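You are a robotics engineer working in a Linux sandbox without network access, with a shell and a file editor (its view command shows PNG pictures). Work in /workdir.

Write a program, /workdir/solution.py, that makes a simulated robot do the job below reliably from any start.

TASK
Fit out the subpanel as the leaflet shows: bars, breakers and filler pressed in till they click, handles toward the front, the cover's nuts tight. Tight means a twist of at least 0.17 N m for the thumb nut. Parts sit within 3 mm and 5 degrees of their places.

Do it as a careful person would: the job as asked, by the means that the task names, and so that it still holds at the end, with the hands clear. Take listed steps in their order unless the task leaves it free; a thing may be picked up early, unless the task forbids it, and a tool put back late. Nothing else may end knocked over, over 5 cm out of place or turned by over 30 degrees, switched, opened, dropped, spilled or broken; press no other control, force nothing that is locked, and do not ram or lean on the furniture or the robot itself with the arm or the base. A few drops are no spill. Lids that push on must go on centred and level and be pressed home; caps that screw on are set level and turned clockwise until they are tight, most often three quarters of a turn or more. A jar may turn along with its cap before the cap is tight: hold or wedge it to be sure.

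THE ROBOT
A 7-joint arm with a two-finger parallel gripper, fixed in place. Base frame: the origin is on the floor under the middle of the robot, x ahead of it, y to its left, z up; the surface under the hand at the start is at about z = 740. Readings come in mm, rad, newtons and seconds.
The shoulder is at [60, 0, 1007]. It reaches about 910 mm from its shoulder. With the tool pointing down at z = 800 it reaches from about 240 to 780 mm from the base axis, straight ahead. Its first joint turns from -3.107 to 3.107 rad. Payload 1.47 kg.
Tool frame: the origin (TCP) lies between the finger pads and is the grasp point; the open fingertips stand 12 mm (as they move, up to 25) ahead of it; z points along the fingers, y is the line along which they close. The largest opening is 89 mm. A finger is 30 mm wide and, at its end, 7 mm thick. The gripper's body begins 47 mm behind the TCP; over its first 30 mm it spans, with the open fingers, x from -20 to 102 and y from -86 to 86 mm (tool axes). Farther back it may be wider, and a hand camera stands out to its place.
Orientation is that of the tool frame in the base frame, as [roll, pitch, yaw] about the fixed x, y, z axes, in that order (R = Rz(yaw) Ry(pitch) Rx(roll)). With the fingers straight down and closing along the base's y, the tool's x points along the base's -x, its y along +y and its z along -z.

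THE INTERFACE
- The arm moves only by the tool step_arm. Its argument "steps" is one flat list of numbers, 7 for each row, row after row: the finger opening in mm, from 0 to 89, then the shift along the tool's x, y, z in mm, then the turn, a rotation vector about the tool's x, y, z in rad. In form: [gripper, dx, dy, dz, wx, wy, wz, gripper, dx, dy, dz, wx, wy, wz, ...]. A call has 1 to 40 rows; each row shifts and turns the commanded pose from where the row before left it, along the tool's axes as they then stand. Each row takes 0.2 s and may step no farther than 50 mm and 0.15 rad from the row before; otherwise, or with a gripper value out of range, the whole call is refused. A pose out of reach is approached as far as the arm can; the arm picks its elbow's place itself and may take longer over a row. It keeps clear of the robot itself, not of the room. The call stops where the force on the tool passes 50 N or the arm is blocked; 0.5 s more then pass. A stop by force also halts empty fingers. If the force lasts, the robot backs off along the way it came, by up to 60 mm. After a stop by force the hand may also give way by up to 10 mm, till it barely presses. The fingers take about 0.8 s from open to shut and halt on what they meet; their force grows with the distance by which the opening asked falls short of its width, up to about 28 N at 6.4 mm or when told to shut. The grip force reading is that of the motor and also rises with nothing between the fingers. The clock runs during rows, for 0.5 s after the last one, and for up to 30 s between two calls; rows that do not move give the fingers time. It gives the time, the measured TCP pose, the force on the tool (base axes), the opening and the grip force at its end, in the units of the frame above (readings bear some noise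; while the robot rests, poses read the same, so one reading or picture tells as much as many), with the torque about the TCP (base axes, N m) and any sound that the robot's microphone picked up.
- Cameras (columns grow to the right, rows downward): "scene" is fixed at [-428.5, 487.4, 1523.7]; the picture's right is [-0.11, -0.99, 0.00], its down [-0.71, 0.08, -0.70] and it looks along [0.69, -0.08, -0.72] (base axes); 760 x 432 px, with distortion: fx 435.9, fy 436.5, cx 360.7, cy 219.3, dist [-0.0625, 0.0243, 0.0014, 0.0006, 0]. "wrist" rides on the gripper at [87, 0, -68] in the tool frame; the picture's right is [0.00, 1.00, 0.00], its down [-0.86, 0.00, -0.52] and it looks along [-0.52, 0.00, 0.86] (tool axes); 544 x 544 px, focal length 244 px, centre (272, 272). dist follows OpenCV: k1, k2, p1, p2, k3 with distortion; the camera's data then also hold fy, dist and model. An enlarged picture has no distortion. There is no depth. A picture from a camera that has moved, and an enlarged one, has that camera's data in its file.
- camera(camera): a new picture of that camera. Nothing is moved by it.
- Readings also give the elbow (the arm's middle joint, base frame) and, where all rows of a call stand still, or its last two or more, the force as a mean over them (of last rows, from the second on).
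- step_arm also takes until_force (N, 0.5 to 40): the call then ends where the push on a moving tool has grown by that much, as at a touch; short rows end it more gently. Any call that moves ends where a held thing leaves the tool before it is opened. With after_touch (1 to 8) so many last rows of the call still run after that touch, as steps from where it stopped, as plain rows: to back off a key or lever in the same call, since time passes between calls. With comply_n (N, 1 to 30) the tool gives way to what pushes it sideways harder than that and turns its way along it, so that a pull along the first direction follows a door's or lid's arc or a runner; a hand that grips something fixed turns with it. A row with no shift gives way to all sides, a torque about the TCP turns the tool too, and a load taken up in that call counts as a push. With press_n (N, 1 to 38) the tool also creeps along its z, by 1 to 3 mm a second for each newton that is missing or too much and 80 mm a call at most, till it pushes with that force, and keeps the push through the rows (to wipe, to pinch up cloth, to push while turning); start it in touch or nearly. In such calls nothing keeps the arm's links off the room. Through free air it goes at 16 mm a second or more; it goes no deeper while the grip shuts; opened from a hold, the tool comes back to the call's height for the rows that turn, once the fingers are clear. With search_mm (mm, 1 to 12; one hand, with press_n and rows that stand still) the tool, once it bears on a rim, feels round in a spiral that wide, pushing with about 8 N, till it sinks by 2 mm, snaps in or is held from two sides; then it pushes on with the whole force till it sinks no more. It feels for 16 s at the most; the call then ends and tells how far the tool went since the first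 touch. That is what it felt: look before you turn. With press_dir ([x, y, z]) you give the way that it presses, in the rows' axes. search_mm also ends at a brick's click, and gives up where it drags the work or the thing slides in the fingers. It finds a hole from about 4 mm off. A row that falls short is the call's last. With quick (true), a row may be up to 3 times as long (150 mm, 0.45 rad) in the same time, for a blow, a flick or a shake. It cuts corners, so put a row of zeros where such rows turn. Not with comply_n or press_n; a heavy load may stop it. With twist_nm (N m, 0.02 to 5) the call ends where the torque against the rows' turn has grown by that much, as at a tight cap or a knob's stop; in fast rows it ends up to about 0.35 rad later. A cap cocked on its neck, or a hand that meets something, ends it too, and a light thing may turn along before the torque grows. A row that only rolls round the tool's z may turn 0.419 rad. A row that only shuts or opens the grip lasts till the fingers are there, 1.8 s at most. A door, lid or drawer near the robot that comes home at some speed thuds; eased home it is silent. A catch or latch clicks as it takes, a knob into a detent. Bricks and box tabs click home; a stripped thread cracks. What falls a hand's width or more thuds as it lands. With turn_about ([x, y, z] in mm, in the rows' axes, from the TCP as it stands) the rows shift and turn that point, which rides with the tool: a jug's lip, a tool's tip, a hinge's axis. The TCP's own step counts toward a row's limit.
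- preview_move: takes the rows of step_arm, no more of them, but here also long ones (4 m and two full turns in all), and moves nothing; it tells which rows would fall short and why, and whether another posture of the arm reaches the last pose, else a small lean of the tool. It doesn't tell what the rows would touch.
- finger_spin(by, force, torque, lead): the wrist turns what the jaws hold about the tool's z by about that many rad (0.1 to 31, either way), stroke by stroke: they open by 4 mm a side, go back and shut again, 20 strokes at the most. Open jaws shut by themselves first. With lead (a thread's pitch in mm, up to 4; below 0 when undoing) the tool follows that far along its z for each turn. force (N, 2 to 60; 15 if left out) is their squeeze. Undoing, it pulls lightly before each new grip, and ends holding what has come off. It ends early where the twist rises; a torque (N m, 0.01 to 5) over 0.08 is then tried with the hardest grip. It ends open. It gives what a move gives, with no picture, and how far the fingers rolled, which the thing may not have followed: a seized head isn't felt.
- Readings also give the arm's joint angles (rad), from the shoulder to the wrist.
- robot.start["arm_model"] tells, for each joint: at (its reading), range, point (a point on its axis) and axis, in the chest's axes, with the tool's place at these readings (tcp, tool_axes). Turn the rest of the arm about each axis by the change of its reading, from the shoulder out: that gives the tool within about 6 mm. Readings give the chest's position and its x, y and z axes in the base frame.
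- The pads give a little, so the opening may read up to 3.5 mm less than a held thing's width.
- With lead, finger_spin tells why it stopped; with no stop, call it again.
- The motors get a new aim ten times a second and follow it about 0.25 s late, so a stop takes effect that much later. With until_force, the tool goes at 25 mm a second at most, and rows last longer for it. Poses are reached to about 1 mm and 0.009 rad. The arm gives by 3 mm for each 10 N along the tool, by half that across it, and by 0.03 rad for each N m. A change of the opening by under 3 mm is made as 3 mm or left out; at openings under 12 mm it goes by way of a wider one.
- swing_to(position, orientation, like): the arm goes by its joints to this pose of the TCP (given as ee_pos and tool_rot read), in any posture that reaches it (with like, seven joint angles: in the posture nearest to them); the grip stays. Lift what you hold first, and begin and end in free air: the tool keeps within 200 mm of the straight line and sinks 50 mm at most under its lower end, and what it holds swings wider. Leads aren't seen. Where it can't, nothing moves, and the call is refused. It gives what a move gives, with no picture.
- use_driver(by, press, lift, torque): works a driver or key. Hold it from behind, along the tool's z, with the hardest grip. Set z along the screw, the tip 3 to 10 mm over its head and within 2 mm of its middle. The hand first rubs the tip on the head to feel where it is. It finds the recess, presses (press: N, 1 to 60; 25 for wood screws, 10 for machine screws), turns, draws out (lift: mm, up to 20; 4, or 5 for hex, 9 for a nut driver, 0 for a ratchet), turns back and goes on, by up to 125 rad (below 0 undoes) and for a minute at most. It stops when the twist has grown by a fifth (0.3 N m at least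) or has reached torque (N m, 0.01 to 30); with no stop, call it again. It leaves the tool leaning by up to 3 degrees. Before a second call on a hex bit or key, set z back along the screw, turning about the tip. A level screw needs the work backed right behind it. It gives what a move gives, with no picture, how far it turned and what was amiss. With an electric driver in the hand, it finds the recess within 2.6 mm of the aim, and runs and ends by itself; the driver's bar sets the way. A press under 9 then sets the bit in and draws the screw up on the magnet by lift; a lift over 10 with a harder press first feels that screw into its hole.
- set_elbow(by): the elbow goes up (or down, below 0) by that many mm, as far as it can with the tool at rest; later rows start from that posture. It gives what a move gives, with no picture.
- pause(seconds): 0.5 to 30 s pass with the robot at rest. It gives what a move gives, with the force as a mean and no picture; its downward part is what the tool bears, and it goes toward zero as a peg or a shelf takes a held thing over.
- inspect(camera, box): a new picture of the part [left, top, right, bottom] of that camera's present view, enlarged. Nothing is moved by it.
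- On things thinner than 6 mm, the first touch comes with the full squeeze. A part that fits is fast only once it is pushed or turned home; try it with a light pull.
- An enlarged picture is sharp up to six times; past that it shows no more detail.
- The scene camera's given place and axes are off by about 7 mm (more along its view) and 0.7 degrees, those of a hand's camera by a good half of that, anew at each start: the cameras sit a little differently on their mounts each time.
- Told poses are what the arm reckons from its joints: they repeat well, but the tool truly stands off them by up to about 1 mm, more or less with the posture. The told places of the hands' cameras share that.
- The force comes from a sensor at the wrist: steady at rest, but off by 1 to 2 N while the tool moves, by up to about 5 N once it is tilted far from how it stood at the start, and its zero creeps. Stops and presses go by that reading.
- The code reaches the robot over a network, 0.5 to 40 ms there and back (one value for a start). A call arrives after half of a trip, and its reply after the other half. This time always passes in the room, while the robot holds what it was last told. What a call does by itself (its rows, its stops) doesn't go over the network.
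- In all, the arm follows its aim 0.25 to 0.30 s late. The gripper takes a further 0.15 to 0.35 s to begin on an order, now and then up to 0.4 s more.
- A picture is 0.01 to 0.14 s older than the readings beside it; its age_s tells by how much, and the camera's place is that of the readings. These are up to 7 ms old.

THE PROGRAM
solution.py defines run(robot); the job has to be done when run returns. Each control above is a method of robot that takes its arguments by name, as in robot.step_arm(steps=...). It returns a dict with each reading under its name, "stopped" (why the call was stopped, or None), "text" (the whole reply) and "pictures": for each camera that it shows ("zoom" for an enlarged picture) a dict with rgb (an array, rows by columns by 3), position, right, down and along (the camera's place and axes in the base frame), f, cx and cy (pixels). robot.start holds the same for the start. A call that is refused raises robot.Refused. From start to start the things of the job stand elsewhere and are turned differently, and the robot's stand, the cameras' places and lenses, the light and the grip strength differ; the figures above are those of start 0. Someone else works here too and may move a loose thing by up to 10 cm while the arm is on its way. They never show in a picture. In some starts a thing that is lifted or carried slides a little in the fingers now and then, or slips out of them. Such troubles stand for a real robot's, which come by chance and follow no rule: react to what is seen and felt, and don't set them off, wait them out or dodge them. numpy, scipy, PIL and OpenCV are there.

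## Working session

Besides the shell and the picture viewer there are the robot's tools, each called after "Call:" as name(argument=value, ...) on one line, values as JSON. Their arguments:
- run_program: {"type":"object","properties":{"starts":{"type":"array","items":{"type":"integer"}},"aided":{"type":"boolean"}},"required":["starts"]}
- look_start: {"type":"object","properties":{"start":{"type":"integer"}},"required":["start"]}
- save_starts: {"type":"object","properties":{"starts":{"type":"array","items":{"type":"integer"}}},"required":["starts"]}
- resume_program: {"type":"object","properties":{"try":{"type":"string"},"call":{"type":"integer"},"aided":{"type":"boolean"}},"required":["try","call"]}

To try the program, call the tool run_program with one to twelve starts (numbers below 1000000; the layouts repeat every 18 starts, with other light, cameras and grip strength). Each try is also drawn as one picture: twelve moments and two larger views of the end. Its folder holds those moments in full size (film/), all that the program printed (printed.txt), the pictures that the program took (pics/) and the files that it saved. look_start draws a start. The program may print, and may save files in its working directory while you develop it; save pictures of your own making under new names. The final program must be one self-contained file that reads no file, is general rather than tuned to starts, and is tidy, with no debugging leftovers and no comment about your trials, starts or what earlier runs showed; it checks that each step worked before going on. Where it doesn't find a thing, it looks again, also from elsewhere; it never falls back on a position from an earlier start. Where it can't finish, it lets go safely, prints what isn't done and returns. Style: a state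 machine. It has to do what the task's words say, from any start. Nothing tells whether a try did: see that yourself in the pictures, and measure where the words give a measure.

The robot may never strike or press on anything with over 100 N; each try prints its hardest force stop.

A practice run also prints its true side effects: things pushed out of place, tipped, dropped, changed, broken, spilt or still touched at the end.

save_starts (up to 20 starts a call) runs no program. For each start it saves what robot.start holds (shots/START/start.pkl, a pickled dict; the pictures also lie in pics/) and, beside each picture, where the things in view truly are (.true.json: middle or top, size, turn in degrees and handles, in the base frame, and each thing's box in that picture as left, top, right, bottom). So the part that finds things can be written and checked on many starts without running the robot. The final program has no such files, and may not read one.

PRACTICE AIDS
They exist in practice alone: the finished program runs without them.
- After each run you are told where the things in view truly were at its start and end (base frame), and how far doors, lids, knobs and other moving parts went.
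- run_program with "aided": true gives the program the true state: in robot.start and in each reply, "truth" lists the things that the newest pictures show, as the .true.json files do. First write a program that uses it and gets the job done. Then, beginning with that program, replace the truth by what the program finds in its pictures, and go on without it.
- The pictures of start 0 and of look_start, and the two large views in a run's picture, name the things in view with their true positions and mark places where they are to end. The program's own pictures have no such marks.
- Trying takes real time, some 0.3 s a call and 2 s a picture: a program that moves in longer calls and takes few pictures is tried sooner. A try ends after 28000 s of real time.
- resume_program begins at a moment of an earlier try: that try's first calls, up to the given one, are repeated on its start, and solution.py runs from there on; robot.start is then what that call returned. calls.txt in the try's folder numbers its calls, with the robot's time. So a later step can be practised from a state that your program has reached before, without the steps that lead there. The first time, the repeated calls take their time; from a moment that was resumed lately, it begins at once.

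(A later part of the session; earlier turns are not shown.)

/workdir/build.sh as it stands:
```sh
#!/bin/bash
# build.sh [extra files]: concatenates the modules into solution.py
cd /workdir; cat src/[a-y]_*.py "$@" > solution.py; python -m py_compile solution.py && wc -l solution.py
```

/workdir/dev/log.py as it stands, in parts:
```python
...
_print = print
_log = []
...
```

```bash
cd /workdir && cat src/d_arm.py dev/log.py dev/inject.py dev/lib.py dev/sum.sh dev/sub.py
```

```text
# ---------------------------------------------------------------- the arm

class Setback(Exception):
    """A step didn't work out."""


class NoWay(Setback):
    """A move was not made, because it can't be."""


class Kinematics:
    """The arm's joints, in postures with the elbow about upright."""

    LOW = np.array([-2.3, -1.0, -1.0, 0.65, -2.2, -0.8, -2.93])
    HIGH = np.array([2.3, 1.6, 1.0, 3.0, 2.2, 2.6, 2.93])

    def __init__(self, start):
        model = start['arm_model']
        chest = pose(start['chest position'], np.transpose(start['chest axes']))
        self.at = np.array(model['at'])
        self.points = apply(chest, model['point'])
        self.axes = np.array([unit(chest[:3, :3] @ axis) for axis in model['axis']])
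        self.tool = chest @ pose(model['tcp'], Rotation.from_matrix(np.transpose(model['tool_axes'])).as_matrix())
        self.shoulder = self.points[0]

    def chain(self, joints):
        """The tool's pose, and a point and the axis of each joint."""
        R, t, points, axes = np.eye(3), np.zeros(3), [], []
        for point, axis, angle in zip(self.points, self.axes, joints - self.at):
            points.append(R @ point + t)
            axes.append(R @ axis)
            R = R @ cv2.Rodrigues(axis * angle)[0]
            t = points[-1] - R @ point
        return pose(t, R) @ self.tool, np.array(points), np.array(axes)

    def solve(self, T, near=None):
        """The joints for a pose, well within their ranges, or None."""
        if near is None:
            joints = np.array([heading(T[:3, 3] - 200 * T[:3, 2] - self.shoulder), 0.2, 0, 1.7, 0, 1.2, 0])
            joints[6] = heading(self.chain(joints)[0][:3, :3].T @ T[:3, 0])
        else:
            joints = np.array(near, float)
        for step in range(30):
            now, points, axes = self.chain(joints)
            error = np.r_[(T - now)[:3, 3] / 300, cv2.Rodrigues(T[:3, :3] @ now[:3, :3].T)[0].ravel()]
            if near is None and step == 5:
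                joints[6] = (joints[6] + np.pi) % (2 * np.pi) - np.pi
            if np.abs(error).max() < 1e-3 and step > 5:
                return joints if ((joints > self.LOW) & (joints < self.HIGH)).all() else None
            excess = joints[6] - np.clip(joints[6], -2.8, 2.8)
            wish = -np.array([0, 0, joints[2], 0, joints[4], 0, excess]) * (step < 12)
            ease = np.array([1, 1, 0.05, 1, 0.5, 1, 0.005 if excess and step >= 5 else 1])
            J = np.vstack([np.cross(axes, now[:3, 3] - points).T / 300, axes.T])
            change = wish + ease * (J.T @ np.linalg.solve(J * ease @ J.T + 1e-5 * np.eye(6), error - J @ wish))
            joints += change * min(1, 0.6 / (np.abs(change).max() + 1e-9))
        return None

    def balls(self, joints):
        """The tool's pose, and the centres and radii of balls that hold the forearm and wrist."""
        T, points, axes = self.chain(joints)
        forearm = np.linspace(points[3], points[5], 6)[:5]
        wrist = points[5] + np.outer(both(22), axes[5])
        housing = apply(T, np.outer((-165, -215, -260), EZ))
        return T, np.vstack([forearm, wrist, housing]), np.repeat((75, 56, 47), (5, 2, 3))

    @staticmethod
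    def between(start, goal, step):
        """The postures on the way between two others, so close that no part of the arm goes much over a step."""
        return np.linspace(start, goal, int(np.abs(goal - start) @ (800, 700, 400, 550, 300, 350, 240) / step) + 3)[1:-1]

    def outward(self, point):
        return level(heading(point - self.shoulder))


class Arm:
    """The robot's controls, with its latest readings."""

    def __init__(self, robot):
        self.robot = robot
        self.kinematics = Kinematics(robot.start)
        self.mount = np.eye(4)
        self.grip, self.clicks = OPEN, 0
        self.width = None           # of the thing in the fingers
        self.note(robot.start)
        self.lens = View(robot.start['pictures']['wrist'], self.tool, self.opening, self.mount)

    def note(self, reply):
        self.tool = pose(reply['ee_pos'], Rotation.from_euler('xyz', reply['tool_rot']).as_matrix())
        self.joints = np.array(reply['joint angles'])
        self.force = np.array(reply['wrist_force'])
        self.opening = reply['finger_gap']
        self.stopped = reply['stopped']
        self.clicks += any(line.startswith('heard') and ('snap' in line or 'click' in line)
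                           for line in reply['text'].splitlines())

    def call(self, control, **arguments):
        try:
            self.note(getattr(self.robot, control)(**arguments))
        except self.robot.Refused as refusal:
            raise NoWay(f'{control} was refused: {refusal}') from None
        if self.width and (self.opening < self.width - 4.5 or 'left the tool' in str(self.stopped)):
            self.width = None
            raise Setback('the thing slipped out of the fingers')

    def rows(self, rows, **options):
        for first in range(0, len(rows), 40):
            steps = [float(v) for row in rows[first:first + 40] for v in (self.grip, *row)]
            self.call('step_arm', steps=steps, **options)
            if self.stopped:
                break

    def stay(self, rows, **options):
        self.rows(np.zeros((rows, 6)), **options)

    def jaws(self, opening):
        self.grip, self.width = float(np.clip(opening, 0, OPEN)), None
        self.stay(1)

    def grasp(self, width):
        """Shuts the fingers on a thing of this width. From then on, losing it is a setback."""
        self.jaws(0)
        if not -4.5 < self.opening - width < 3:
            raise Setback('the fingers did not close on the thing as they should')
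        self.width = width

    def line(self, T, step=40.0, **options):
        """Moves straight by the difference between T and where the tool stands."""
        change = inverse(self.tool) @ T
        travel, spin = change[:3, 3], rotation_vector(change)
        n = int(max(np.linalg.norm(travel) / step, np.linalg.norm(spin) / 0.12)) + 1
        self.rows([np.r_[turn(-spin * i / n)[:3, :3] @ travel, spin] / n for i in range(n)], **options)

    def off(self, T):
        """How far the tool is from T; a turn counts as the way it makes at 80 mm."""
        change = inverse(self.tool) @ T
        return max(np.linalg.norm(change[:3, 3]), 80 * np.linalg.norm(rotation_vector(change)))

    def settle(self, T, point=(0, 0, 0), within=0.3):
        """Goes to T in free air and corrects till a point of the tool's frame is where it belongs."""
        if self.off(T) > within:
            self.line(T)
        for _ in range(4):
            error = apply(T, point) - apply(self.tool, point)
            if self.stopped or np.linalg.norm(error) < within:
                break
            self.line(moved(self.tool, error))
        if self.stopped or self.off(T) > 5:
            raise Setback(f'the hand did not get there ({self.stopped})')

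    def sink(self, T, step, force=4.0):
        """Goes down to T unless it touches something on the way; tells whether it did."""
        self.line(T, step, until_force=force)
        return bool(self.stopped)

    def press(self, force, rows=8, **options):
        """Pushes straight down."""
        self.stay(rows, press_n=force, press_dir=(-self.tool[2, :3]).tolist(), **options)

    def swing(self, T, joints):
        """Goes to T by the joints; where the robot refuses that, by rows along the same way."""
        try:
            self.call('swing_to', position=T[:3, 3].tolist(), like=joints.tolist(),
                      orientation=Rotation.from_matrix(T[:3, :3]).as_euler('xyz').tolist())
        except NoWay:
            print('  swing refused')  #dbg
            way = self.kinematics.between(self.joints, joints, 30)
            stops = [self.tool] + [self.kinematics.chain(posture)[0] for posture in way] + [T]
            changes = [inverse(a) @ b for a, b in zip(stops, stops[1:])]
            self.rows([np.r_[change[:3, 3], rotation_vector(change)] for change in changes])
        if self.stopped:
            raise Setback(f'the arm was stopped ({self.stopped})')
        if self.off(T) > 8:
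            raise NoWay('the arm fell short')

    def look(self, points=None):
        """A picture of the hand's camera, enlarged to take in the given points."""
        self.call('pause', seconds=0.5)
        if points is None:
            reply = self.robot.camera(camera='wrist')
        else:
            width = self.lens.size.min()
            pixels = np.clip(self.lens.pixels(apply(inverse(self.tool @ CAMERA @ self.mount), points)), 0, width)
            side = int(np.clip(np.ptp(pixels, axis=0).max(), width / 4, width))
            corner = np.clip((pixels.min(0) + pixels.max(0) - side) / 2, 0, width - side).astype(int)
            reply = self.robot.inspect(camera='wrist', box=np.r_[corner, corner + side].tolist())
        return View(next(iter(reply['pictures'].values())), self.tool, self.opening, self.mount)


def aiming(target, distance, side, lean=-CAMERA_PITCH):
    """The hand's pose in which its camera has the target in the middle of its picture."""
    T = leaning(side, lean)
    return moved(T, target - apply(T @ CAMERA, EZ * distance))


# ---- dev logger
import pickle, time, traceback
class Logged:
    def __init__(s, robot):
        s.r = robot; s.Refused = robot.Refused; s.start = robot.start; s.calls = [('start', {}, s.pack(robot.start))]
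    def pack(s, rep):
        rep = dict(rep)
        rep['pictures'] = {k: dict(p, rgb=cv2.imencode('.png', np.ascontiguousarray(p['rgb'][..., :3]))[1]) for k, p in rep.get('pictures', {}).items()}
        return rep
    def __getattr__(s, name):
        def f(**kw):
            try:
                rep = getattr(s.r, name)(**kw)
            except s.Refused as e:
                s.calls.append((name, kw, str(e))); raise
            s.calls.append((name, kw, s.pack(rep)))
            return rep
        return f
_run = run
_print = print
_log = []
def print(*a):
    _print('[%d]' % (len(_log[0].calls) - 1), *a)
def xyt(T): return np.r_[T[:3,3],heading(T[:3,0])/DEG]
def run(robot):
    np.set_printoptions(suppress=True, precision=2, linewidth=170)
    r = Logged(robot); _log[:] = [r]; t = time.process_time()
    try:
        _run(r)
    except Exception:
        _print(traceback.format_exc())
    finally:
        pickle.dump(r.calls, open('log.pkl', 'wb'))
        _print('cpu', round(time.process_time() - t), 'calls', len(r.calls), 'pics', sum(1 for c in r.calls if isinstance(c[2], dict) and c[2]['pictures']))
_plan = Planner.plan
def _logged_plan(self, thing, task):
    r = self.room; t = time.process_time()
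    name = lambda s: [k for k, v in SHAPES.items() if v is s][0]
    state = dict(panel=self.panel, clearings=self.clearings, floor=r.floor, fixed=[(name(s), T) for s, T in r.fixed[1:]], boards=[(s.high[0] - 10, T) for s, T in r.boards],
                 stand=[T for s, T in r.stand], loose=[(x.kind, x.pose.copy()) for x in r.loose], thing=r.loose.index(thing), task=TASKS.index(task))
    pickle.dump(state, open('plan%d.pkl' % (len(_log[0].calls) - 1), 'wb'))
    return _plan(self, thing, task)
Planner.plan = _logged_plan
def _dump(name, x): pickle.dump(x, open('%s%d.pkl' % (name, len(_log[0].calls) - 1), 'wb'))


# ---- dev: lets go of things in mid-carry
_P = {'terminal bar': .3, 'double breaker': .4, 'arc fault breaker': .4, 'single breaker': .55, 'ground fault breaker': .55, 'panel cover': .6, 'thumb nut': .6, 'filler plate': .7}
_travel, _count = Job.travel, Counter()
def _drop_travel(self, T, joints=None):
    arm = self.arm
    if not hasattr(self, 'dice'): self.dice = np.random.default_rng(int(abs(self.panel[0, 3]) * 1000) if self.planner else 0) if self.planner else None
    if self.planner and self.dice is None: self.dice = np.random.default_rng(int(abs(self.panel[0, 3]) * 1000))
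    if arm.width and self.move.rest is None and _count[self.task.name] < 2 and self.dice.random() < _P[self.task.kind]:
        _count[self.task.name] += 1
        joints = arm.kinematics.solve(T) if joints is None else joints
        way = [arm.joints, *self.room.route(arm.joints, joints, *self.burden()), joints]
        f = min(1, self.dice.uniform(*((0.1, 1.1) if self.task.kind == 'panel cover' else (0.55, 1.15))))
        for via in way[1:-1]: arm.swing(arm.kinematics.chain(via)[0], via)
        q = way[-2] + f * (way[-1] - way[-2]); here = arm.kinematics.chain(q)[0]
        arm.swing(here, q)
        d = inverse(here)[:3, :3] @ np.r_[self.dice.normal(size=2) * 3, 0]
        print('INJECT', self.task.name, round(f, 2), apply(inverse(self.panel), (arm.tool @ self.held)[:3, 3]).round())
        w, arm.width = arm.width, None
        arm.grip = min(OPEN, w + 8); arm.rows([np.r_[d, 0, 0, 0]] * 4); arm.stay(2); arm.jaws(0)
        raise Setback('injected')
    _travel(self, T, joints)
Job.travel = _drop_travel
import glob,pickle,sys,os,json,time
for _f in sorted(glob.glob('/workdir/src/[a-y]_*.py')): exec(compile(open(_f).read(),_f,'exec'))
np.set_printoptions(suppress=True,precision=3,linewidth=170)
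CAM=pose((87.04,0,-67.47),np.c_[EY,(-.8559,0,-.5171),(-.5171,0,.8559)])
def loadv(f,mount=np.eye(4),gap=None):
    pic,rep=pickle.load(open(f,'rb'))[:2]
    told=pose(pic['position'],Rotation.from_matrix(np.c_[pic['right'],pic['down'],pic['along']]).as_matrix())
    v=View(pic,told@inverse(CAM),gap or rep.get('finger_gap',88),mount); v.name=os.path.basename(f)[:-4]; v.rep=rep
    return v
def overlay(v,items=(),scale=1.,gam=.7,hand=False,others=()):
    im=(255*(v.rgb/255.)**gam).astype(np.uint8)
    if hand:
        m=v.hand_mask(0.01).astype(np.uint8); im[cv2.morphologyEx(m,cv2.MORPH_GRADIENT,np.ones((2,2)))>0]=(0,255,255)
    im=cv2.resize(im,None,fx=scale,fy=scale,interpolation=cv2.INTER_CUBIC)
    for shape,T in items:
        f=EdgeFit(shape,[v],None,[1],others,margin=1); w=f.visible(v,inverse(v.camera)@T)[0]
        for u in (v.project(apply(T,shape.points[w>0]))+.5)*scale-.5: cv2.circle(im,(int(u[0]*8),int(u[1]*8)),5,(255,0,255),-1,cv2.LINE_AA,3)
    return im
def show(ims,cols,f='/tmp/m.png'):
    h=max(i.shape[0] for i in ims); w=max(i.shape[1] for i in ims)
    out=np.zeros((h*((len(ims)+cols-1)//cols),w*cols,3),np.uint8)
    for j,i in enumerate(ims):
        if i.ndim==2: i=np.repeat(i[...,None],3,2)
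        out[j//cols*h:j//cols*h+i.shape[0],j%cols*w:j%cols*w+i.shape[1]]=i
    cv2.imwrite(f,out[:,:,::-1])
def xyt(T): return np.r_[T[:3,3],heading(T[:3,0])/DEG]
def loadlog(d):
    C=pickle.load(open(f'/workdir/runs/{d}/log.pkl','rb'))
    return C
def unpack(rep):
    if isinstance(rep,str): return rep
    rep=dict(rep); rep['pictures']={k:dict(p,rgb=cv2.imdecode(p['rgb'],cv2.IMREAD_COLOR)) for k,p in rep['pictures'].items()}
    return rep
def logviews(C,mount=np.eye(4),only=None):
    out=[]
    for i,(n,kw,rep) in enumerate(C):
        if isinstance(rep,str): continue
        if 'ee_pos' in rep: last=rep
        if n in('camera','inspect') and (only is None or i in only):
            r=unpack(rep); tool=pose(last['ee_pos'],Rotation.from_euler('xyz',last['tool_rot']).as_matrix())
            v=View(list(r['pictures'].values())[0],tool,last['finger_gap'],mount); v.n=i; v.kind=n; v.truth=r.get('truth'); out.append(v)
    return out
def survey(d):
    """panel, mount, survey views, truth"""
    f=f'/workdir/runs/{d}/cal.pkl'; C=loadlog(d); V=logviews(C); B=[v for v in V if v.kind=='inspect']
    if not os.path.exists(f):
        T=spot_box([v for v in V if v.n<B[0].n][-1])[0]; T=fit_resting(BOX,T,B[:1],reach=14,lift=10)[0]
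        pickle.dump(calibrate(T,B)[:2],open(f,'wb'))
    P,M=pickle.load(open(f,'rb'))
    for v in V: v.camera=v.tool@CAMERA@M
    s=int(d.split('start')[1])%18
    truth=json.load(open(f'/workdir/shots/{s}/pics/000_scene.true.json'))['things']
    return P,M,[v for v in V if v.n>B[-1].n],truth
def loadplan(d,n):
    s=pickle.load(open(f'/workdir/runs/{d}/plan{n}.pkl','rb')); room=Room(Kinematics(loadlog(d)[0][2]))
    room.floor=s['floor']; room.fixed=[(BOX,s['panel'])]+[(SHAPES[k],T) for k,T in s['fixed']]; room.boards=[(board_shape(w),T) for w,T in s['boards']]
    room.stand=[(STAND,T) for T in s['stand']]; room.loose=[Thing(*x) for x in s['loose']]
    pl=Planner(room,s["panel"],np.random.default_rng(0)); pl.clearings=s['clearings']
    return pl,room.loose[s['thing']],TASKS[s['task']]
def lean_of(T): return round(np.degrees(np.arcsin(-T[2,0])))
#!/bin/bash
# sum.sh RUNPREFIX [pattern]
for d in /workdir/runs/$1*; do echo == $(basename $d); grep -E "${2:-INJECT|Setback|seek|oddit|Not done|fitted out|Traceback|Error|refused}" $d/printed.txt | grep -v injected | sed -E 's/np.float64|array//g; s/ +/ /g; s/(seek [^]]*\] \[[^]]*\][^]]*\]).*/\1/; s/[()]//g; s/\.,/,/g' | cut -c1-${3:-150}; done
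def sub(f,a,b):
    f='/workdir/src/'+[x for x in __import__('os').listdir('/workdir/src') if x.startswith(f+'_')][0]
    s=open(f).read(); assert s.count(a)==1,(f,a,s.count(a)); open(f,'w').write(s.replace(a,b))
def between(f,a,b,new):
    f='/workdir/src/'+[x for x in __import__('os').listdir('/workdir/src') if x.startswith(f+'_')][0]
    s=open(f).read(); assert s.count(a)==1,(f,a,s.count(a)); i=s.index(a); j=s.index(b,i+1) if b else len(s); open(f,'w').write(s[:i]+new+s[j:])
```

```bash
cd /workdir && cat src/e_scene.py src/f_seek.py
```

```text
# ---------------------------------------------------------------- finding the parts

@dataclass(eq=False)
class Thing:
    kind: str
    pose: np.ndarray

    @property
    def shape(self):
        return SHAPES[self.kind]

    @property
    def solid(self):
        return self.shape, self.pose

    @property
    def middle(self):
        return apply(self.pose, self.shape.middle)

    @property
    def upright(self):
        return turns(self.pose[2, 2]) == 0

    def rests_at(self, height):
        """Whether the thing lies squarely on a level surface at this height."""
        return np.abs(self.pose[2, :3]).max() > 0.9999 and abs(lowest(*self.solid) - height) < 3.5


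def turns(cosine):
    """How many quarter turns it takes to stand a thing up, by the cosine of its tilt."""
    return int(round(1 - cosine))


def rested(kind, rotation, height=0.0):
    """The pose of a thing so turned, with its middle over the origin and its lowest point at height."""
    middle = apply(rotation, SHAPES[kind].middle)
    return moved(rotation, (-middle[0], -middle[1], height - lowest(SHAPES[kind], rotation)))


def rests(kind):
    """The ways in which a thing lies, leaving out its twins."""
    if kind == 'panel cover':
        return [rested(kind, np.eye(4), height) for height in (COVER_STAND, 0)]
    tips = [np.zeros(3)]
    if 'breaker' in kind:
        tips += [EY * np.pi / 2]
    if kind == 'terminal bar':
        tips += [EX * np.pi / 2]
    return [rested(kind, turn(tip)) for tip in tips]


def family(kind):
    """The kinds that have the same shape as this one."""
    return [other for other, shape in SHAPES.items() if np.allclose(shape.high, SHAPES[kind].high)]


def twins(thing):
    """The thing, and the same thing the other way round, which fills the same room."""
    if thing.kind in ('thumb nut', 'filler plate'):
        return [thing]
    middle = thing.shape.pieces[0].corners.mean(0)
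    half_turn = shift(*middle) @ turn((EY if thing.kind == 'terminal bar' else EZ) * np.pi) @ shift(*-middle)
    return [thing, Thing(thing.kind, thing.pose @ half_turn)]


def near(middle, solids, distance):
    """The solids whose surface may come within a distance of a point."""
    return [(shape, T) for shape, T in solids
            if shape.distance(apply(inverse(T), middle)[None])[0] < distance]


def glimpses(thing, points, normals, views, others):
    """For each view, how well it shows each of some points on a thing, and their colours."""
    for view in views:
        sight = apply(inverse(thing.pose), view.camera[:3, 3]) - points
        distance = np.linalg.norm(sight, axis=1)
        weights = np.maximum((sight * normals).sum(1) / distance - 0.2, 0) * view.f / distance
        weights[weights > 0] *= view.shows(*thing.solid, points[weights > 0], others)
        colours = sample(view.colours, view.project(apply(thing.pose, points))[None])[0]
        colours[:, 0] += SHADE * (1 - normals @ thing.pose[2, :3])
        yield weights, colours


def paint_match(thing, views, others):
    """How well the thing's paints show where they should, from 0 to 1."""
    scores = []
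    for paint, (points, normals) in thing.shape.swatches.items():
        total, weight = 0.5, 2.0
        for weights, colours in glimpses(thing, points, normals, views, others):
            total, weight = total + weights @ PAINTS[paint](*colours.T), weight + weights.sum()
        scores.append(total / weight)
    return float(np.mean(scores))


def screw_match(bar, views, others):
    """How well a bar's top shows the even beat of its screws, from 0 to 1."""
    xs = np.arange(-35.5, 36)
    points = np.array([(x, y, 18.2) for x in xs for y in both(1.5)])
    wave = np.exp(2j * np.pi * points[:, 0] / SCREW_PITCH)
    total, weight = 0.01, 0.02
    for weights, colours in glimpses(bar, points, np.tile(EZ, (len(points), 1)), views, others):
        if np.mean(weights > 0) > 0.9:
            ripple = colours - ndimage.uniform_filter1d(colours, 24, axis=0)
            beat = np.linalg.norm(wave @ ripple) / len(wave)
            total, weight = total + weights.mean() * ramp(beat, 0.01, 0.035), weight + weights.mean()
    return total / weight


def likeness(thing, views, others):
    return (screw_match if thing.kind == 'terminal bar' else paint_match)(thing, views, others)


def identify(guess, kinds, views, others, reach=5.0):
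    """Which of some kinds fills the room of a guess, and which way round; with its edges' fit."""
    others = near(guess.middle, others, 130)
    for reach in (reach, 2.5):
        options = [twin for kind in kinds for twin in twins(Thing(kind, guess.pose))]
        guess = max(options, key=lambda thing: likeness(thing, views, others))
        guess.pose, fit = fit_resting(*guess.solid, views, others, reach)
    return guess, fit


def confirmed(thing, fit, views, others):
    """Whether the views bear out that the thing is there."""
    paint = paint_match(thing, views, near(thing.middle, others, 130))
    return fit.support > 0.55 or (fit.support > 0.28 and fit.support * paint > 0.165)


def has_gone(thing, views, others):
    """Whether the views have the thing's place in sight, but not the thing."""
    fit = fit_resting(*thing.solid, views, near(thing.middle, others, 130), 4.0)[1]
    if fit.support < 0.33: print('   other', thing.kind, round(fit.support, 2), round(fit.seen))  #dbg
    return fit.seen > 25 and fit.support < 0.2


def surroundings(thing, margin=12):
    """Points round a thing, for a picture of it."""
    shape = thing.shape
    return apply(thing.pose, list(itertools.product(*zip(shape.low - margin, shape.high + margin))))


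class BenchMap:
    """Where some views show bare bench, as a raster in the panel frame."""

    CELL, XS, YS = 2.5, (-620, 720), (-330, 340)

    def __init__(self, panel, views):
        self.panel, self.views = panel, views
        self.local = plan_grid(np.eye(4), self.XS, self.YS, self.CELL)
        self.bare = self.bare_at(3.0)

    def bare_at(self, height):
        """How freely the views see the bench through each cell of a level plane."""
        pixels = [view.project(apply(self.panel, self.local + EZ * height)) for view in self.views]
        seen = np.array([sample(np.float32(~view.hand_mask(6)), p) > 0.99 for view, p in zip(self.views, pixels)])
        wood = np.array([sample(view.wood, p) for view, p in zip(self.views, pixels)]) * seen
        return np.float32(0.65 * wood.max(0) + 0.35 * wood.sum(0) / np.maximum(seen.sum(0), 1))

    def footprint(self, shape, T):
        """The cells under a shape at T."""
        cells = np.zeros(self.bare.shape, np.uint8)
        for piece in shape.pieces:
            corners = (apply(inverse(self.panel) @ T, piece.corners)[:, :2] - (self.XS[0], self.YS[0])) / self.CELL
            cv2.fillConvexPoly(cells, cv2.convexHull(np.int32(corners * 8)), 1, shift=3)
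        return cells > 0

    def matches(self, shape, rest, most=12):
        """Poses at which the shape's footprint is covered and has bare bench round it."""
        half = int(shape.radius / self.CELL) + 4
        best, yaws = np.full(self.bare.shape, -1.0), np.zeros(self.bare.shape)
        padded = np.pad(self.bare_at(apply(rest, shape.pieces[0].corners)[:, 2].max()), half)
        for yaw in np.arange(0, 360, 6) * DEG:
            inside = np.zeros((2 * half + 1,) * 2, np.uint8)
            for piece in shape.pieces:
                corners = apply(turn(EZ * yaw) @ rest, piece.corners)[:, :2] / self.CELL + half
                cv2.fillConvexPoly(inside, cv2.convexHull(np.int32(np.round(corners * 8))), 1, shift=3)
            ring = cv2.dilate(inside, np.ones((5, 5), np.uint8)) - inside
            inside = cv2.erode(inside, cv2.getStructuringElement(cv2.MORPH_CROSS, (3, 3)))
            score = cv2.matchTemplate(padded, np.float32(ring / ring.sum() - inside / inside.sum()), cv2.TM_CCORR)
            yaws[score > best] = yaw
            best = np.maximum(best, score)
        rows, columns = np.nonzero((best == ndimage.maximum_filter(best, 9)) & (best > 0.4))
        return [(best[i], self.panel @ flat(*self.local[i], yaws[i]) @ rest)
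                for i in sorted(zip(rows, columns), key=lambda i: -best[i])[:most]]

    def bench(self, solids):
        """The cells of the bench, and those that some solids account for."""
        known = np.any([ndimage.binary_dilation(self.footprint(*solid), iterations=4) for solid in solids], axis=0)
        return ndimage.binary_closing((self.bare > 0.6) | known, np.ones((3, 3)), iterations=6), known

    def clearings(self, solids):
        """Points of the bench, each with its distance from the edge or from what is neither bare nor a solid."""
        free = self.bench(solids)[0] & ~self.leftovers(solids)
        widths = cv2.distanceTransform(np.uint8(free), cv2.DIST_L2, 3) * self.CELL
        return apply(self.panel, self.local[::12, ::12].reshape(-1, 3)), widths[::12, ::12].ravel()

    def leftovers(self, solids):
        """The cells of the bench that are neither bare nor accounted for."""
        bench, known = self.bench(solids)
        return ndimage.binary_opening(ndimage.binary_fill_holes(bench) & ~known & (self.bare < 0.4), np.ones((3, 3)))

    def oddities(self, solids):
        """The middle of each patch of leftovers."""
        labels, count = ndimage.label(self.leftovers(solids))
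        return [apply(self.panel, self.local[labels == label].mean(0)) for label in range(1, count + 1)]

    def boards(self):
        """The boards that lean behind the work, each as a wedge that is sure to hold it."""
        x, y = self.local[..., 0], self.local[..., 1]
        covered = ndimage.binary_fill_holes((self.bare < 0.5) & (y > 118) & (y < 290))
        labels, count = ndimage.label(ndimage.binary_opening(covered, np.ones((7, 7))))
        wedges = []
        for cells in (labels == label for label in range(1, count + 1)):
            columns = np.flatnonzero(cells[(y[:, 0] > 235) & (y[:, 0] < 260)].any(0))
            if len(columns) * self.CELL < 120:
                continue
            front = np.c_[x[0, columns], y[cells[:, columns].argmax(0), 0]]
            lines = [np.polyfit(*front[[i, i + len(front) // 3]].T, 1) for i in range(0, len(front) // 2, 3)]
            slope, height = max(lines, key=lambda line: (abs(np.polyval(line, front[:, 0]) - front[:, 1]) < 4).sum())
            if abs(slope) < 0.5:
                left, right = front[[0, -1], 0]
                wedges.append((board_shape((right - left) * np.hypot(1, slope)),
                               self.panel @ flat(left, height + slope * left, 0, np.arctan(slope))))
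        return wedges


def silhouette_gain(solid, views, explained):
    """How much more than bare bench the shape would account for in the views, in mm^2."""
    gain = 0.0
    for view, done in zip(views, explained):
        fresh = (view.draw(view.blank(), solid[1], solid[0]) > 0) & (done == 0)
        distance = apply(inverse(view.camera), solid[1][:3, 3])[2]
        gain += (1 - 2 * view.wood[fresh]).sum() * (distance / view.f) ** 2
    return gain


def find_things(bench, wanted, fixed):
    """As many of the wanted kinds as the map's views show, among fixed solids."""
    wanted, found, views = list(wanted), [], bench.views
    explained = [np.uint8(view.hand_mask()) for view in views]
    for view, done in zip(views, explained):
        for shape, T in fixed:
            view.draw(done, T, shape)
    guesses = [(Thing(kind, T), score) for kind in dict.fromkeys(family(kind)[0] for kind in wanted)
               for rest in rests(kind) for score, T in bench.matches(SHAPES[kind], rest)]
    guesses.sort(key=lambda guess: -guess[1] ** 2 * silhouette_gain(guess[0].solid, views, explained))
    taken = np.any([bench.footprint(*solid) for solid in fixed], axis=0)
    for guess, _ in guesses:
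        if not set(family(guess.kind)) & set(wanted) or taken[bench.footprint(*guess.solid)].mean() > 0.25:
            continue
        closest = sorted(views, key=lambda view: np.linalg.norm(view.camera[:3, 3] - guess.middle))[:5]
        others = fixed + [thing.solid for thing in found]
        thing, fit = identify(guess, family(guess.kind), closest, others, 10 if guess.kind == 'panel cover' else 5)
        ok = thing.kind in wanted and confirmed(thing, fit, closest, others)
        DEBUG.append((thing, ok, _, fit.support, paint_match(thing, closest, others), [round(float((screw_match if 'bar' in thing.kind else paint_match)(Thing(k, t.pose), closest, others)), 2) for k in family(thing.kind) for t in twins(thing)]))  #dbg
        if ok:
            found.append(thing)
            wanted.remove(thing.kind)
            taken |= bench.footprint(*thing.solid)
    return found
DEBUG = []  #dbg


# ---------------------------------------------------------------- finding a part that lies anyhow

SURE, LIKELY = 0.18, 0.08   # scores of a thing that is sought


class Clue:
    """What a view shows that the known solids, or an earlier view from the same place, don't account for."""

    HEADINGS = np.arange(8) * np.pi / 8

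    def __init__(self, view, solids, before=None):
        self.view = view
        known = view.blank()
        for shape, T in solids:
            view.draw(known, T, shape)
        free = ~view.hand_mask(3) & (cv2.dilate(known, np.ones((5, 5), np.uint8)) == 0)
        if before is None:
            strange, old = 1 - view.wood, [view.blank()] * len(self.HEADINGS)
        else:
            logs = self.aligned(before)
            change = np.maximum(view.logs - cv2.dilate(logs, np.ones((3, 3))), cv2.erode(logs, np.ones((3, 3))) - view.logs)
            strange = ramp(change.max(2), 0.03, 0.15) * (1 - view.wood)
            old = [cv2.dilate(np.uint8(edges), np.ones((5, 5), np.uint8)) for edges in self.edges(logs, 0.7, 0.45)]
        self.strange = np.float32(np.pad((1.5 * strange - 0.5) * free, 1)[:-2, :-2])
        free &= cv2.dilate(np.float32(strange), np.ones((7, 7))) > 0.4
        self.distances = np.array([cv2.distanceTransform(np.uint8(~(edges & free & (gone == 0))), cv2.DIST_L2, 3)
                                   for edges, gone in zip(self.edges(view.logs, 1.0, 0.3), old)]).clip(0, 1e3)

    def aligned(self, before):
        """The earlier picture, shifted and brightened to match."""
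        view = self.view
        middle = apply(view.camera, EZ * (view.camera[2, 3] - BENCH_Z - 35) / -view.camera[2, 2])
        square = middle + rectangle(both(80), both(80), 0)
        warp = cv2.getPerspectiveTransform(*(np.float32(v.project(square)) for v in (before, view)))
        logs = cv2.warpPerspective(before.logs, warp, tuple(view.size), borderMode=cv2.BORDER_REPLICATE)
        return logs + np.median(view.logs - logs, axis=(0, 1))

    def edges(self, logs, threshold, tolerance):
        """For each heading, the pixels with an edge that runs about that way and stands out of the grain."""
        logs = cv2.GaussianBlur(logs, (0, 0), 1.0)
        dx, dy = (cv2.Sobel(logs, cv2.CV_32F, *order) * 1000 for order in ((1, 0), (0, 1)))
        grain = max(35, np.median(np.hypot(dx, dy).max(2)))
        found = cv2.Canny(np.int16(dx), np.int16(dy), 2 * threshold * grain, 4 * threshold * grain, L2gradient=True) > 0
        angle = np.arctan2(-2 * (dx * dy).sum(2), (dy ** 2 - dx ** 2).sum(2)) / 2
        return [found & (np.cos(2 * (angle - way)) > np.cos(2 * tolerance)) for way in self.HEADINGS]

    def cells(self, local):
        """The rows and columns of points in the camera's frame; 0, 0 for those out of the picture."""
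        pixels = self.view.pixels(local)
        column, row = np.moveaxis(np.int32(pixels + 0.5) * self.view.inside(pixels)[..., None], -1, 0)
        return row, column

    def merit(self, shape, rotations, middles, width):
        """How well each of many poses of a shape explains the clue, if its edges may be a width off."""
        to_camera = inverse(self.view.camera)
        R, t = np.float32(to_camera[:3, :3] @ rotations).swapaxes(1, 2), np.float32(apply(to_camera, middles))[:, None]
        i, inner = shape.sparse
        points, tangents, left, right = (np.float32(v) @ R for v in (
            shape.points[i] - shape.middle, shape.tangents[i], shape.left[i], shape.right[i]))
        points += t
        a, b = (np.einsum('nki,nki->nk', points, normals) < 0 for normals in (left, right))
        along = tangents[..., :2] - points[..., :2] * (tangents[..., 2:] / points[..., 2:])
        ways = np.int32(np.arctan2(along[..., 1], along[..., 0]) * 8 / np.pi + 16.5) % 8
        miss = self.distances[(ways, *self.cells(points))] * points[..., 2] / (self.view.f * width)
        weights = np.where(a & b, 0.6, a | b) * np.hypot(along[..., 0], along[..., 1])
        edges = (weights * (1 / (1 + miss ** 2) - 0.1)).mean(1)
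        return 2 * edges + 0.3 * self.strange[self.cells(np.float32(inner) @ R + t)].mean(1)


def likely_poses(shape, clues, centre, reach, floor, random, count=12000):
    """Random rotations, and middles round a centre where the clues suggest a thing of this size; or None."""
    cell = 4.0
    grid = np.stack(np.meshgrid(steps(reach, cell), steps(reach, cell), np.arange(0, 120, cell), indexing='ij'), -1)
    grid += (*centre[:2], floor)
    if shape is SHAPES['panel cover']:
        angles = np.c_[random.uniform(-np.pi, np.pi, 4 * count), random.normal(size=(4 * count, 2)) * 0.15]
        return Rotation.from_euler('zyx', angles).as_matrix(), random.choice(grid.reshape(-1, 3), 4 * count)
    seen = np.sort([clue.strange[clue.cells(apply(inverse(clue.view.camera), grid))] for clue in clues], axis=0)
    volume = ndimage.gaussian_filter(seen[:-1].mean(0), min(shape.radius, 50) / cell / 4, mode='constant')
    if volume.max() < 0.2:
        return None
    best = np.argsort(-volume.ravel())[:int(min(shape.radius, 60) ** 2 / 2)]
    return Rotation.random(count, random_state=random).as_matrix(), random.choice(grid.reshape(-1, 3)[best], count)


def search_poses(shape, clues, rotations, middles, floor, random):
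    """Distinct poses that explain the clues, the best first: many random ones climb, and ever fewer are kept."""
    def merits(rotations, middles, width):
        sunk = floor - (rotations[:, 2] @ (shape.corners - shape.middle).T).min(1) - middles[:, 2]
        return sum(clue.merit(shape, rotations, middles, width) for clue in clues) - ramp(sunk, 3, 30)

    for width, keep, rounds in ((7, 2000, 12), (4.5, 600, 30), (3, 200, 50), (1.8, 80, 80)):
        merit = merits(rotations, middles, width)
        best = np.argsort(-merit)[:keep]
        rotations, middles, merit = rotations[best], middles[best], merit[best]
        for _ in range(rounds):
            change = random.normal(size=(keep, 6)) * width * random.uniform(0.15, 1, (keep, 1))
            turned = Rotation.from_rotvec(change[:, 3:] * 1.5 / min(shape.radius, 80)).as_matrix() @ rotations
            shifted = middles + change[:, :3] * 0.7
            tried = merits(turned, shifted, width)
            better = tried > merit
            rotations[better], middles[better], merit[better] = turned[better], shifted[better], tried[better]
    found = []
    for i in np.argsort(-merit):
        T = pose(middles[i], rotations[i]) @ shift(*-shape.middle)
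        if all(np.abs(apply(T, shape.corners) - apply(other, shape.corners)).max() > 7 for other in found):
            found.append(T)
    return found


def squared(thing, floor):
    """The thing, set squarely on the bench if it lies nearly so. A nut's spin is chosen so that its y is level."""
    R = thing.pose[:3, :3]
    if thing.kind == 'thumb nut':
        R = R @ turn(EZ * heading(R[2]))[:3, :3]
    T = pose(thing.middle, R) @ shift(*-thing.shape.middle)
    axis = max([*R.T, *-R.T], key=lambda axis: axis[2])
    square = pose(thing.middle, turn(np.cross(axis, EZ))[:3, :3] @ R) @ shift(*-thing.shape.middle)
    height = lowest(thing.shape, square) - floor
    if axis[2] > np.cos(np.arctan(2.5 / thing.shape.radius)) and abs(height) < 2:
        T = moved(square, -EZ * height)
    return Thing(thing.kind, T)


def seek(kinds, clues, centre, reach, floor, solids, random):
    """The thing of one of some kinds that lies anyhow within reach of a centre and explains the clues best:
    a score, and the thing or None."""
    views, found = [clue.view for clue in clues], [(0.0, None)]
    for kind in kinds:
        shape = SHAPES[kind]
        guesses = likely_poses(shape, clues, centre, reach, floor, random) if len(clues) > 1 else None
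        for T in search_poses(shape, clues, *guesses, floor, random)[:10] if guesses else []:
            others = near(apply(T, shape.middle), solids, 130)
            thing = max(twins(Thing(kind, T)), key=lambda twin: likeness(twin, views, others))
            thing.pose, fit = fit_free(*thing.solid, views, others)
            merit = np.mean([clue.merit(shape, thing.pose[None, :3, :3], thing.middle[None], 1.8) for clue in clues])
            found.append((fit.support * merit * (0.3 + likeness(thing, views, others)), thing))
    SEEN[:] = sorted(found, key=lambda f: -f[0]); print('  seek', kinds, [(round(s, 2), t.middle.round(), t.pose[2, :3].round(2)) for s, t in SEEN[:3] if t][:2])  #dbg
    score, thing = max(found, key=lambda option: option[0])
    return score, thing and squared(thing, floor)
SEEN = []  #dbg
```

```bash
cd /workdir && python - <<'E'
s=open('dev/log.py').read()
s=s.replace("""    _print('[%d]' % (len(_log[0].calls) - 1), *a)
""","""    with open('dbg.txt', 'a') as f: _print('[%d]' % (len(_log[0].calls) - 1), *a, file=f)
    if str(a[0]).startswith(('Not done', 'The subpanel')): _print(*a)
""")
open('dev/log.py','w').write(s)
s=open('dev/sum.sh').read().replace('printed.txt','dbg.txt'); open('dev/sum.sh','w').write(s)
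E
cp -r src /tmp/src_v3; ./build.sh dev/log.py dev/inject.py; cat /tmp/p.py; ls runs | tail -8
```

```text
2272 solution.py
exec(open('/workdir/dev/lib.py').read())
W=[t.kind for t in TASKS]; ims=[]
for d in sys.argv[1:]:
    P,M,V,truth=survey(d); s=int(d.split('start')[1])%18
    B=BenchMap(P,V); room=Room(Kinematics(pickle.load(open(f'/workdir/shots/{s}/start.pkl','rb'))))
    room.floor=P[2,3]; room.fixed=[(BOX,P)]; room.boards=B.boards(); room.loose=find_things(B,W,room.fixed+room.boards)
    room.stand=[(STAND, moved(t.pose, -EZ * COVER_STAND)) for t in room.loose if t.kind == 'panel cover']
    pl=Planner(room,P,np.random.default_rng(0)); pl.clearings=B.clearings(room.solids()); out=[str(len(room.loose))+str([apply(inverse(P),p)[:2].round() for p in B.oddities(room.solids())])]
    for task in TASKS:
        th=min((t for t in room.loose if t.kind==task.kind),key=lambda t:not t.upright)
        for k in range(5):
            t0=time.time(); m=pl.plan(th,task); dt=time.time()-t0
            if not m: out.append(f'{task.name}: NO PLAN {dt:.1f} r={np.linalg.norm((th.middle-room.kinematics.shoulder)[:2]):.0f}'); break
            if m.rest is None: break
            out.append(f"{task.name[:10]}{'' if m.thing is th else ' OTHER'}: lean {lean_of(m.thing.pose@m.hold)}->{lean_of(m.goal@m.hold)} w{m.width:.0f}/{m.opening:.0f} {apply(inverse(P),m.thing.middle)[:2].round()}->{apply(inverse(P),m.rest[:3,3])[:2].round()} {dt:.1f}s")
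            m.thing.pose=m.rest
        room.loose.remove(th); room.fixed.append((th.shape,P@shift(*task.seat)))
    print(d,*out,sep='\n   ')
016_start13
017_start1
017_start9
018_start10
018_start6
019_start2
019_start3
019_start5
```

Call:
run_program(starts=[2,3,5])

```text
start 2: the program ran to its end; ended at 2485 s after 1684 calls; force stops 0; side effects: none; picture: runs/020_start2/film.png
truly, at the start (base frame, mm): panel cover middle [110.0, 598.0, 769.0], turned -135.0 degrees; terminal bar middle [134.0, 394.0, 745.0], turned 135.0 degrees; terminal bar middle [315.0, 200.0, 745.0], turned 33.0 degrees; double breaker middle [653.0, 177.0, 774.0], turned -25.0 degrees; arc fault breaker middle [430.0, 191.0, 774.0], turned -46.0 degrees; single breaker middle [570.0, 233.0, 752.0], turned 9.0 degrees; ground fault breaker middle [585.0, 88.0, 774.0], turned -54.0 degrees; single breaker middle [506.0, 166.0, 774.0], turned -45.0 degrees; arc fault breaker middle [545.0, 359.0, 774.0], turned -10.0 degrees; filler plate middle [501.0, 67.0, 750.0], turned -132.0 degrees; thumb nut middle [267.0, 250.0, 747.0], turned -26.0 degrees; thumb nut middle [382.0, 73.0, 747.0], turned -33.0 degrees
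truly, at the end (base frame, mm): panel cover middle [110.0, 598.0, 769.0], turned -135.0 degrees; terminal bar middle [336.0, 329.0, 771.0], turned 135.0 degrees; terminal bar middle [258.0, 407.0, 771.0], turned -45.0 degrees; double breaker middle [304.0, 482.0, 796.0], turned -45.0 degrees; arc fault breaker middle [331.0, 455.0, 796.0], turned -45.0 degrees; single breaker middle [459.0, 361.0, 797.0], turned -45.0 degrees; ground fault breaker middle [367.0, 420.0, 796.0], turned -45.0 degrees; single breaker middle [349.0, 437.0, 796.0], turned -46.0 degrees; arc fault breaker middle [403.0, 384.0, 796.0], turned -45.0 degrees; filler plate middle [501.0, 67.0, 750.0], turned -132.0 degrees; thumb nut middle [267.0, 250.0, 747.0], turned -26.0 degrees; thumb nut middle [382.0, 73.0, 747.0], turned -33.0 degrees; subpanel leaflet middle [433.0, 710.0, 873.0], turned -48.0 degrees
Not done: single breaker in slot 6, cover, left thumb nut, right thumb nut, filler in slot 8
cpu 244 calls 1685 pics 373

start 3: the program ran to its end; ended at 2239 s after 1492 calls; force stops 0; side effects: none; picture: runs/020_start3/film.png
truly, at the start (base frame, mm): panel cover middle [180.0, 527.0, 769.0], turned -135.0 degrees; terminal bar middle [241.0, 273.0, 745.0], turned -98.0 degrees; terminal bar middle [320.0, 207.0, 745.0], turned -84.0 degrees; double breaker middle [756.0, 148.0, 774.0], turned -48.0 degrees; arc fault breaker middle [490.0, 150.0, 774.0], turned -56.0 degrees; single breaker middle [680.0, 192.0, 752.0], turned 147.0 degrees; ground fault breaker middle [641.0, 15.0, 752.0], turned -147.0 degrees; single breaker middle [562.0, 83.0, 774.0], turned -48.0 degrees; arc fault breaker middle [586.0, 223.0, 774.0], turned -53.0 degrees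; filler plate middle [518.0, -27.0, 750.0], turned -178.0 degrees; thumb nut middle [405.0, 55.0, 747.0], turned -59.0 degrees; thumb nut middle [542.0, 127.0, 747.0], turned -50.0 degrees
truly, at the end (base frame, mm): panel cover middle [180.0, 527.0, 769.0], turned -135.0 degrees; terminal bar middle [329.0, 336.0, 771.0], turned 135.0 degrees; terminal bar middle [407.0, 258.0, 771.0], turned -45.0 degrees; double breaker middle [375.0, 412.0, 796.0], turned -45.0 degrees; arc fault breaker middle [402.0, 385.0, 796.0], turned -45.0 degrees; single breaker middle [680.0, 192.0, 752.0], turned 147.0 degrees; ground fault breaker middle [641.0, 15.0, 752.0], turned -147.0 degrees; single breaker middle [529.0, 285.0, 797.0], turned -45.0 degrees; arc fault breaker middle [473.0, 313.0, 796.0], turned -45.0 degrees; filler plate middle [518.0, -27.0, 750.0], turned -178.0 degrees; thumb nut middle [405.0, 55.0, 747.0], turned -59.0 degrees; thumb nut middle [542.0, 127.0, 747.0], turned -50.0 degrees; subpanel leaflet middle [522.0, 635.0, 873.0], turned -40.0 degrees
Not done: single breaker in slot 4, ground fault breaker in slot 5, single breaker in slot 6, cover, left thumb nut, right thumb nut, filler in slot 8
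cpu 225 calls 1493 pics 345

start 5: the program ran to its end; ended at 2231 s after 1518 calls; force stops 0; side effects: none; picture: runs/020_start5/film.png
truly, at the start (base frame, mm): panel cover middle [180.0, 527.0, 769.0], turned -135.0 degrees; terminal bar middle [255.0, 231.0, 749.0], turned -35.0 degrees; terminal bar middle [358.0, 162.0, 745.0], turned -23.0 degrees; double breaker middle [713.0, 118.0, 774.0], turned -43.0 degrees; arc fault breaker middle [502.0, 139.0, 774.0], turned -74.0 degrees; single breaker middle [594.0, 251.0, 774.0], turned -43.0 degrees; ground fault breaker middle [656.0, 46.0, 752.0], turned 159.0 degrees; single breaker middle [564.0, 93.0, 774.0], turned -23.0 degrees; arc fault breaker middle [600.0, 188.0, 774.0], turned -49.0 degrees; filler plate middle [602.0, -47.0, 750.0], turned 56.0 degrees; thumb nut middle [426.0, 116.0, 747.0], turned -50.0 degrees; thumb nut middle [473.0, 48.0, 747.0], turned -18.0 degrees
truly, at the end (base frame, mm): panel cover middle [180.0, 527.0, 769.0], turned -135.0 degrees; terminal bar middle [329.0, 336.0, 771.0], turned 135.0 degrees; terminal bar middle [407.0, 258.0, 771.0], turned -45.0 degrees; double breaker middle [375.0, 412.0, 796.0], turned -45.0 degrees; arc fault breaker middle [402.0, 385.0, 796.0], turned -45.0 degrees; single breaker middle [594.0, 251.0, 774.0], turned -43.0 degrees; ground fault breaker middle [656.0, 46.0, 752.0], turned 159.0 degrees; single breaker middle [564.0, 93.0, 774.0], turned -23.0 degrees; arc fault breaker middle [530.0, 289.0, 797.0], turned -45.0 degrees; filler plate middle [602.0, -47.0, 750.0], turned 56.0 degrees; thumb nut middle [426.0, 116.0, 747.0], turned -50.0 degrees; thumb nut middle [473.0, 48.0, 747.0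], turned -18.0 degrees; subpanel leaflet middle [477.0, 672.0, 873.0], turned -38.0 degrees
Not done: arc fault breaker in slot 7, single breaker in slot 4, ground fault breaker in slot 5, single breaker in slot 6, cover, left thumb nut, right thumb nut, filler in slot 8
cpu 255 calls 1519 pics 367
```

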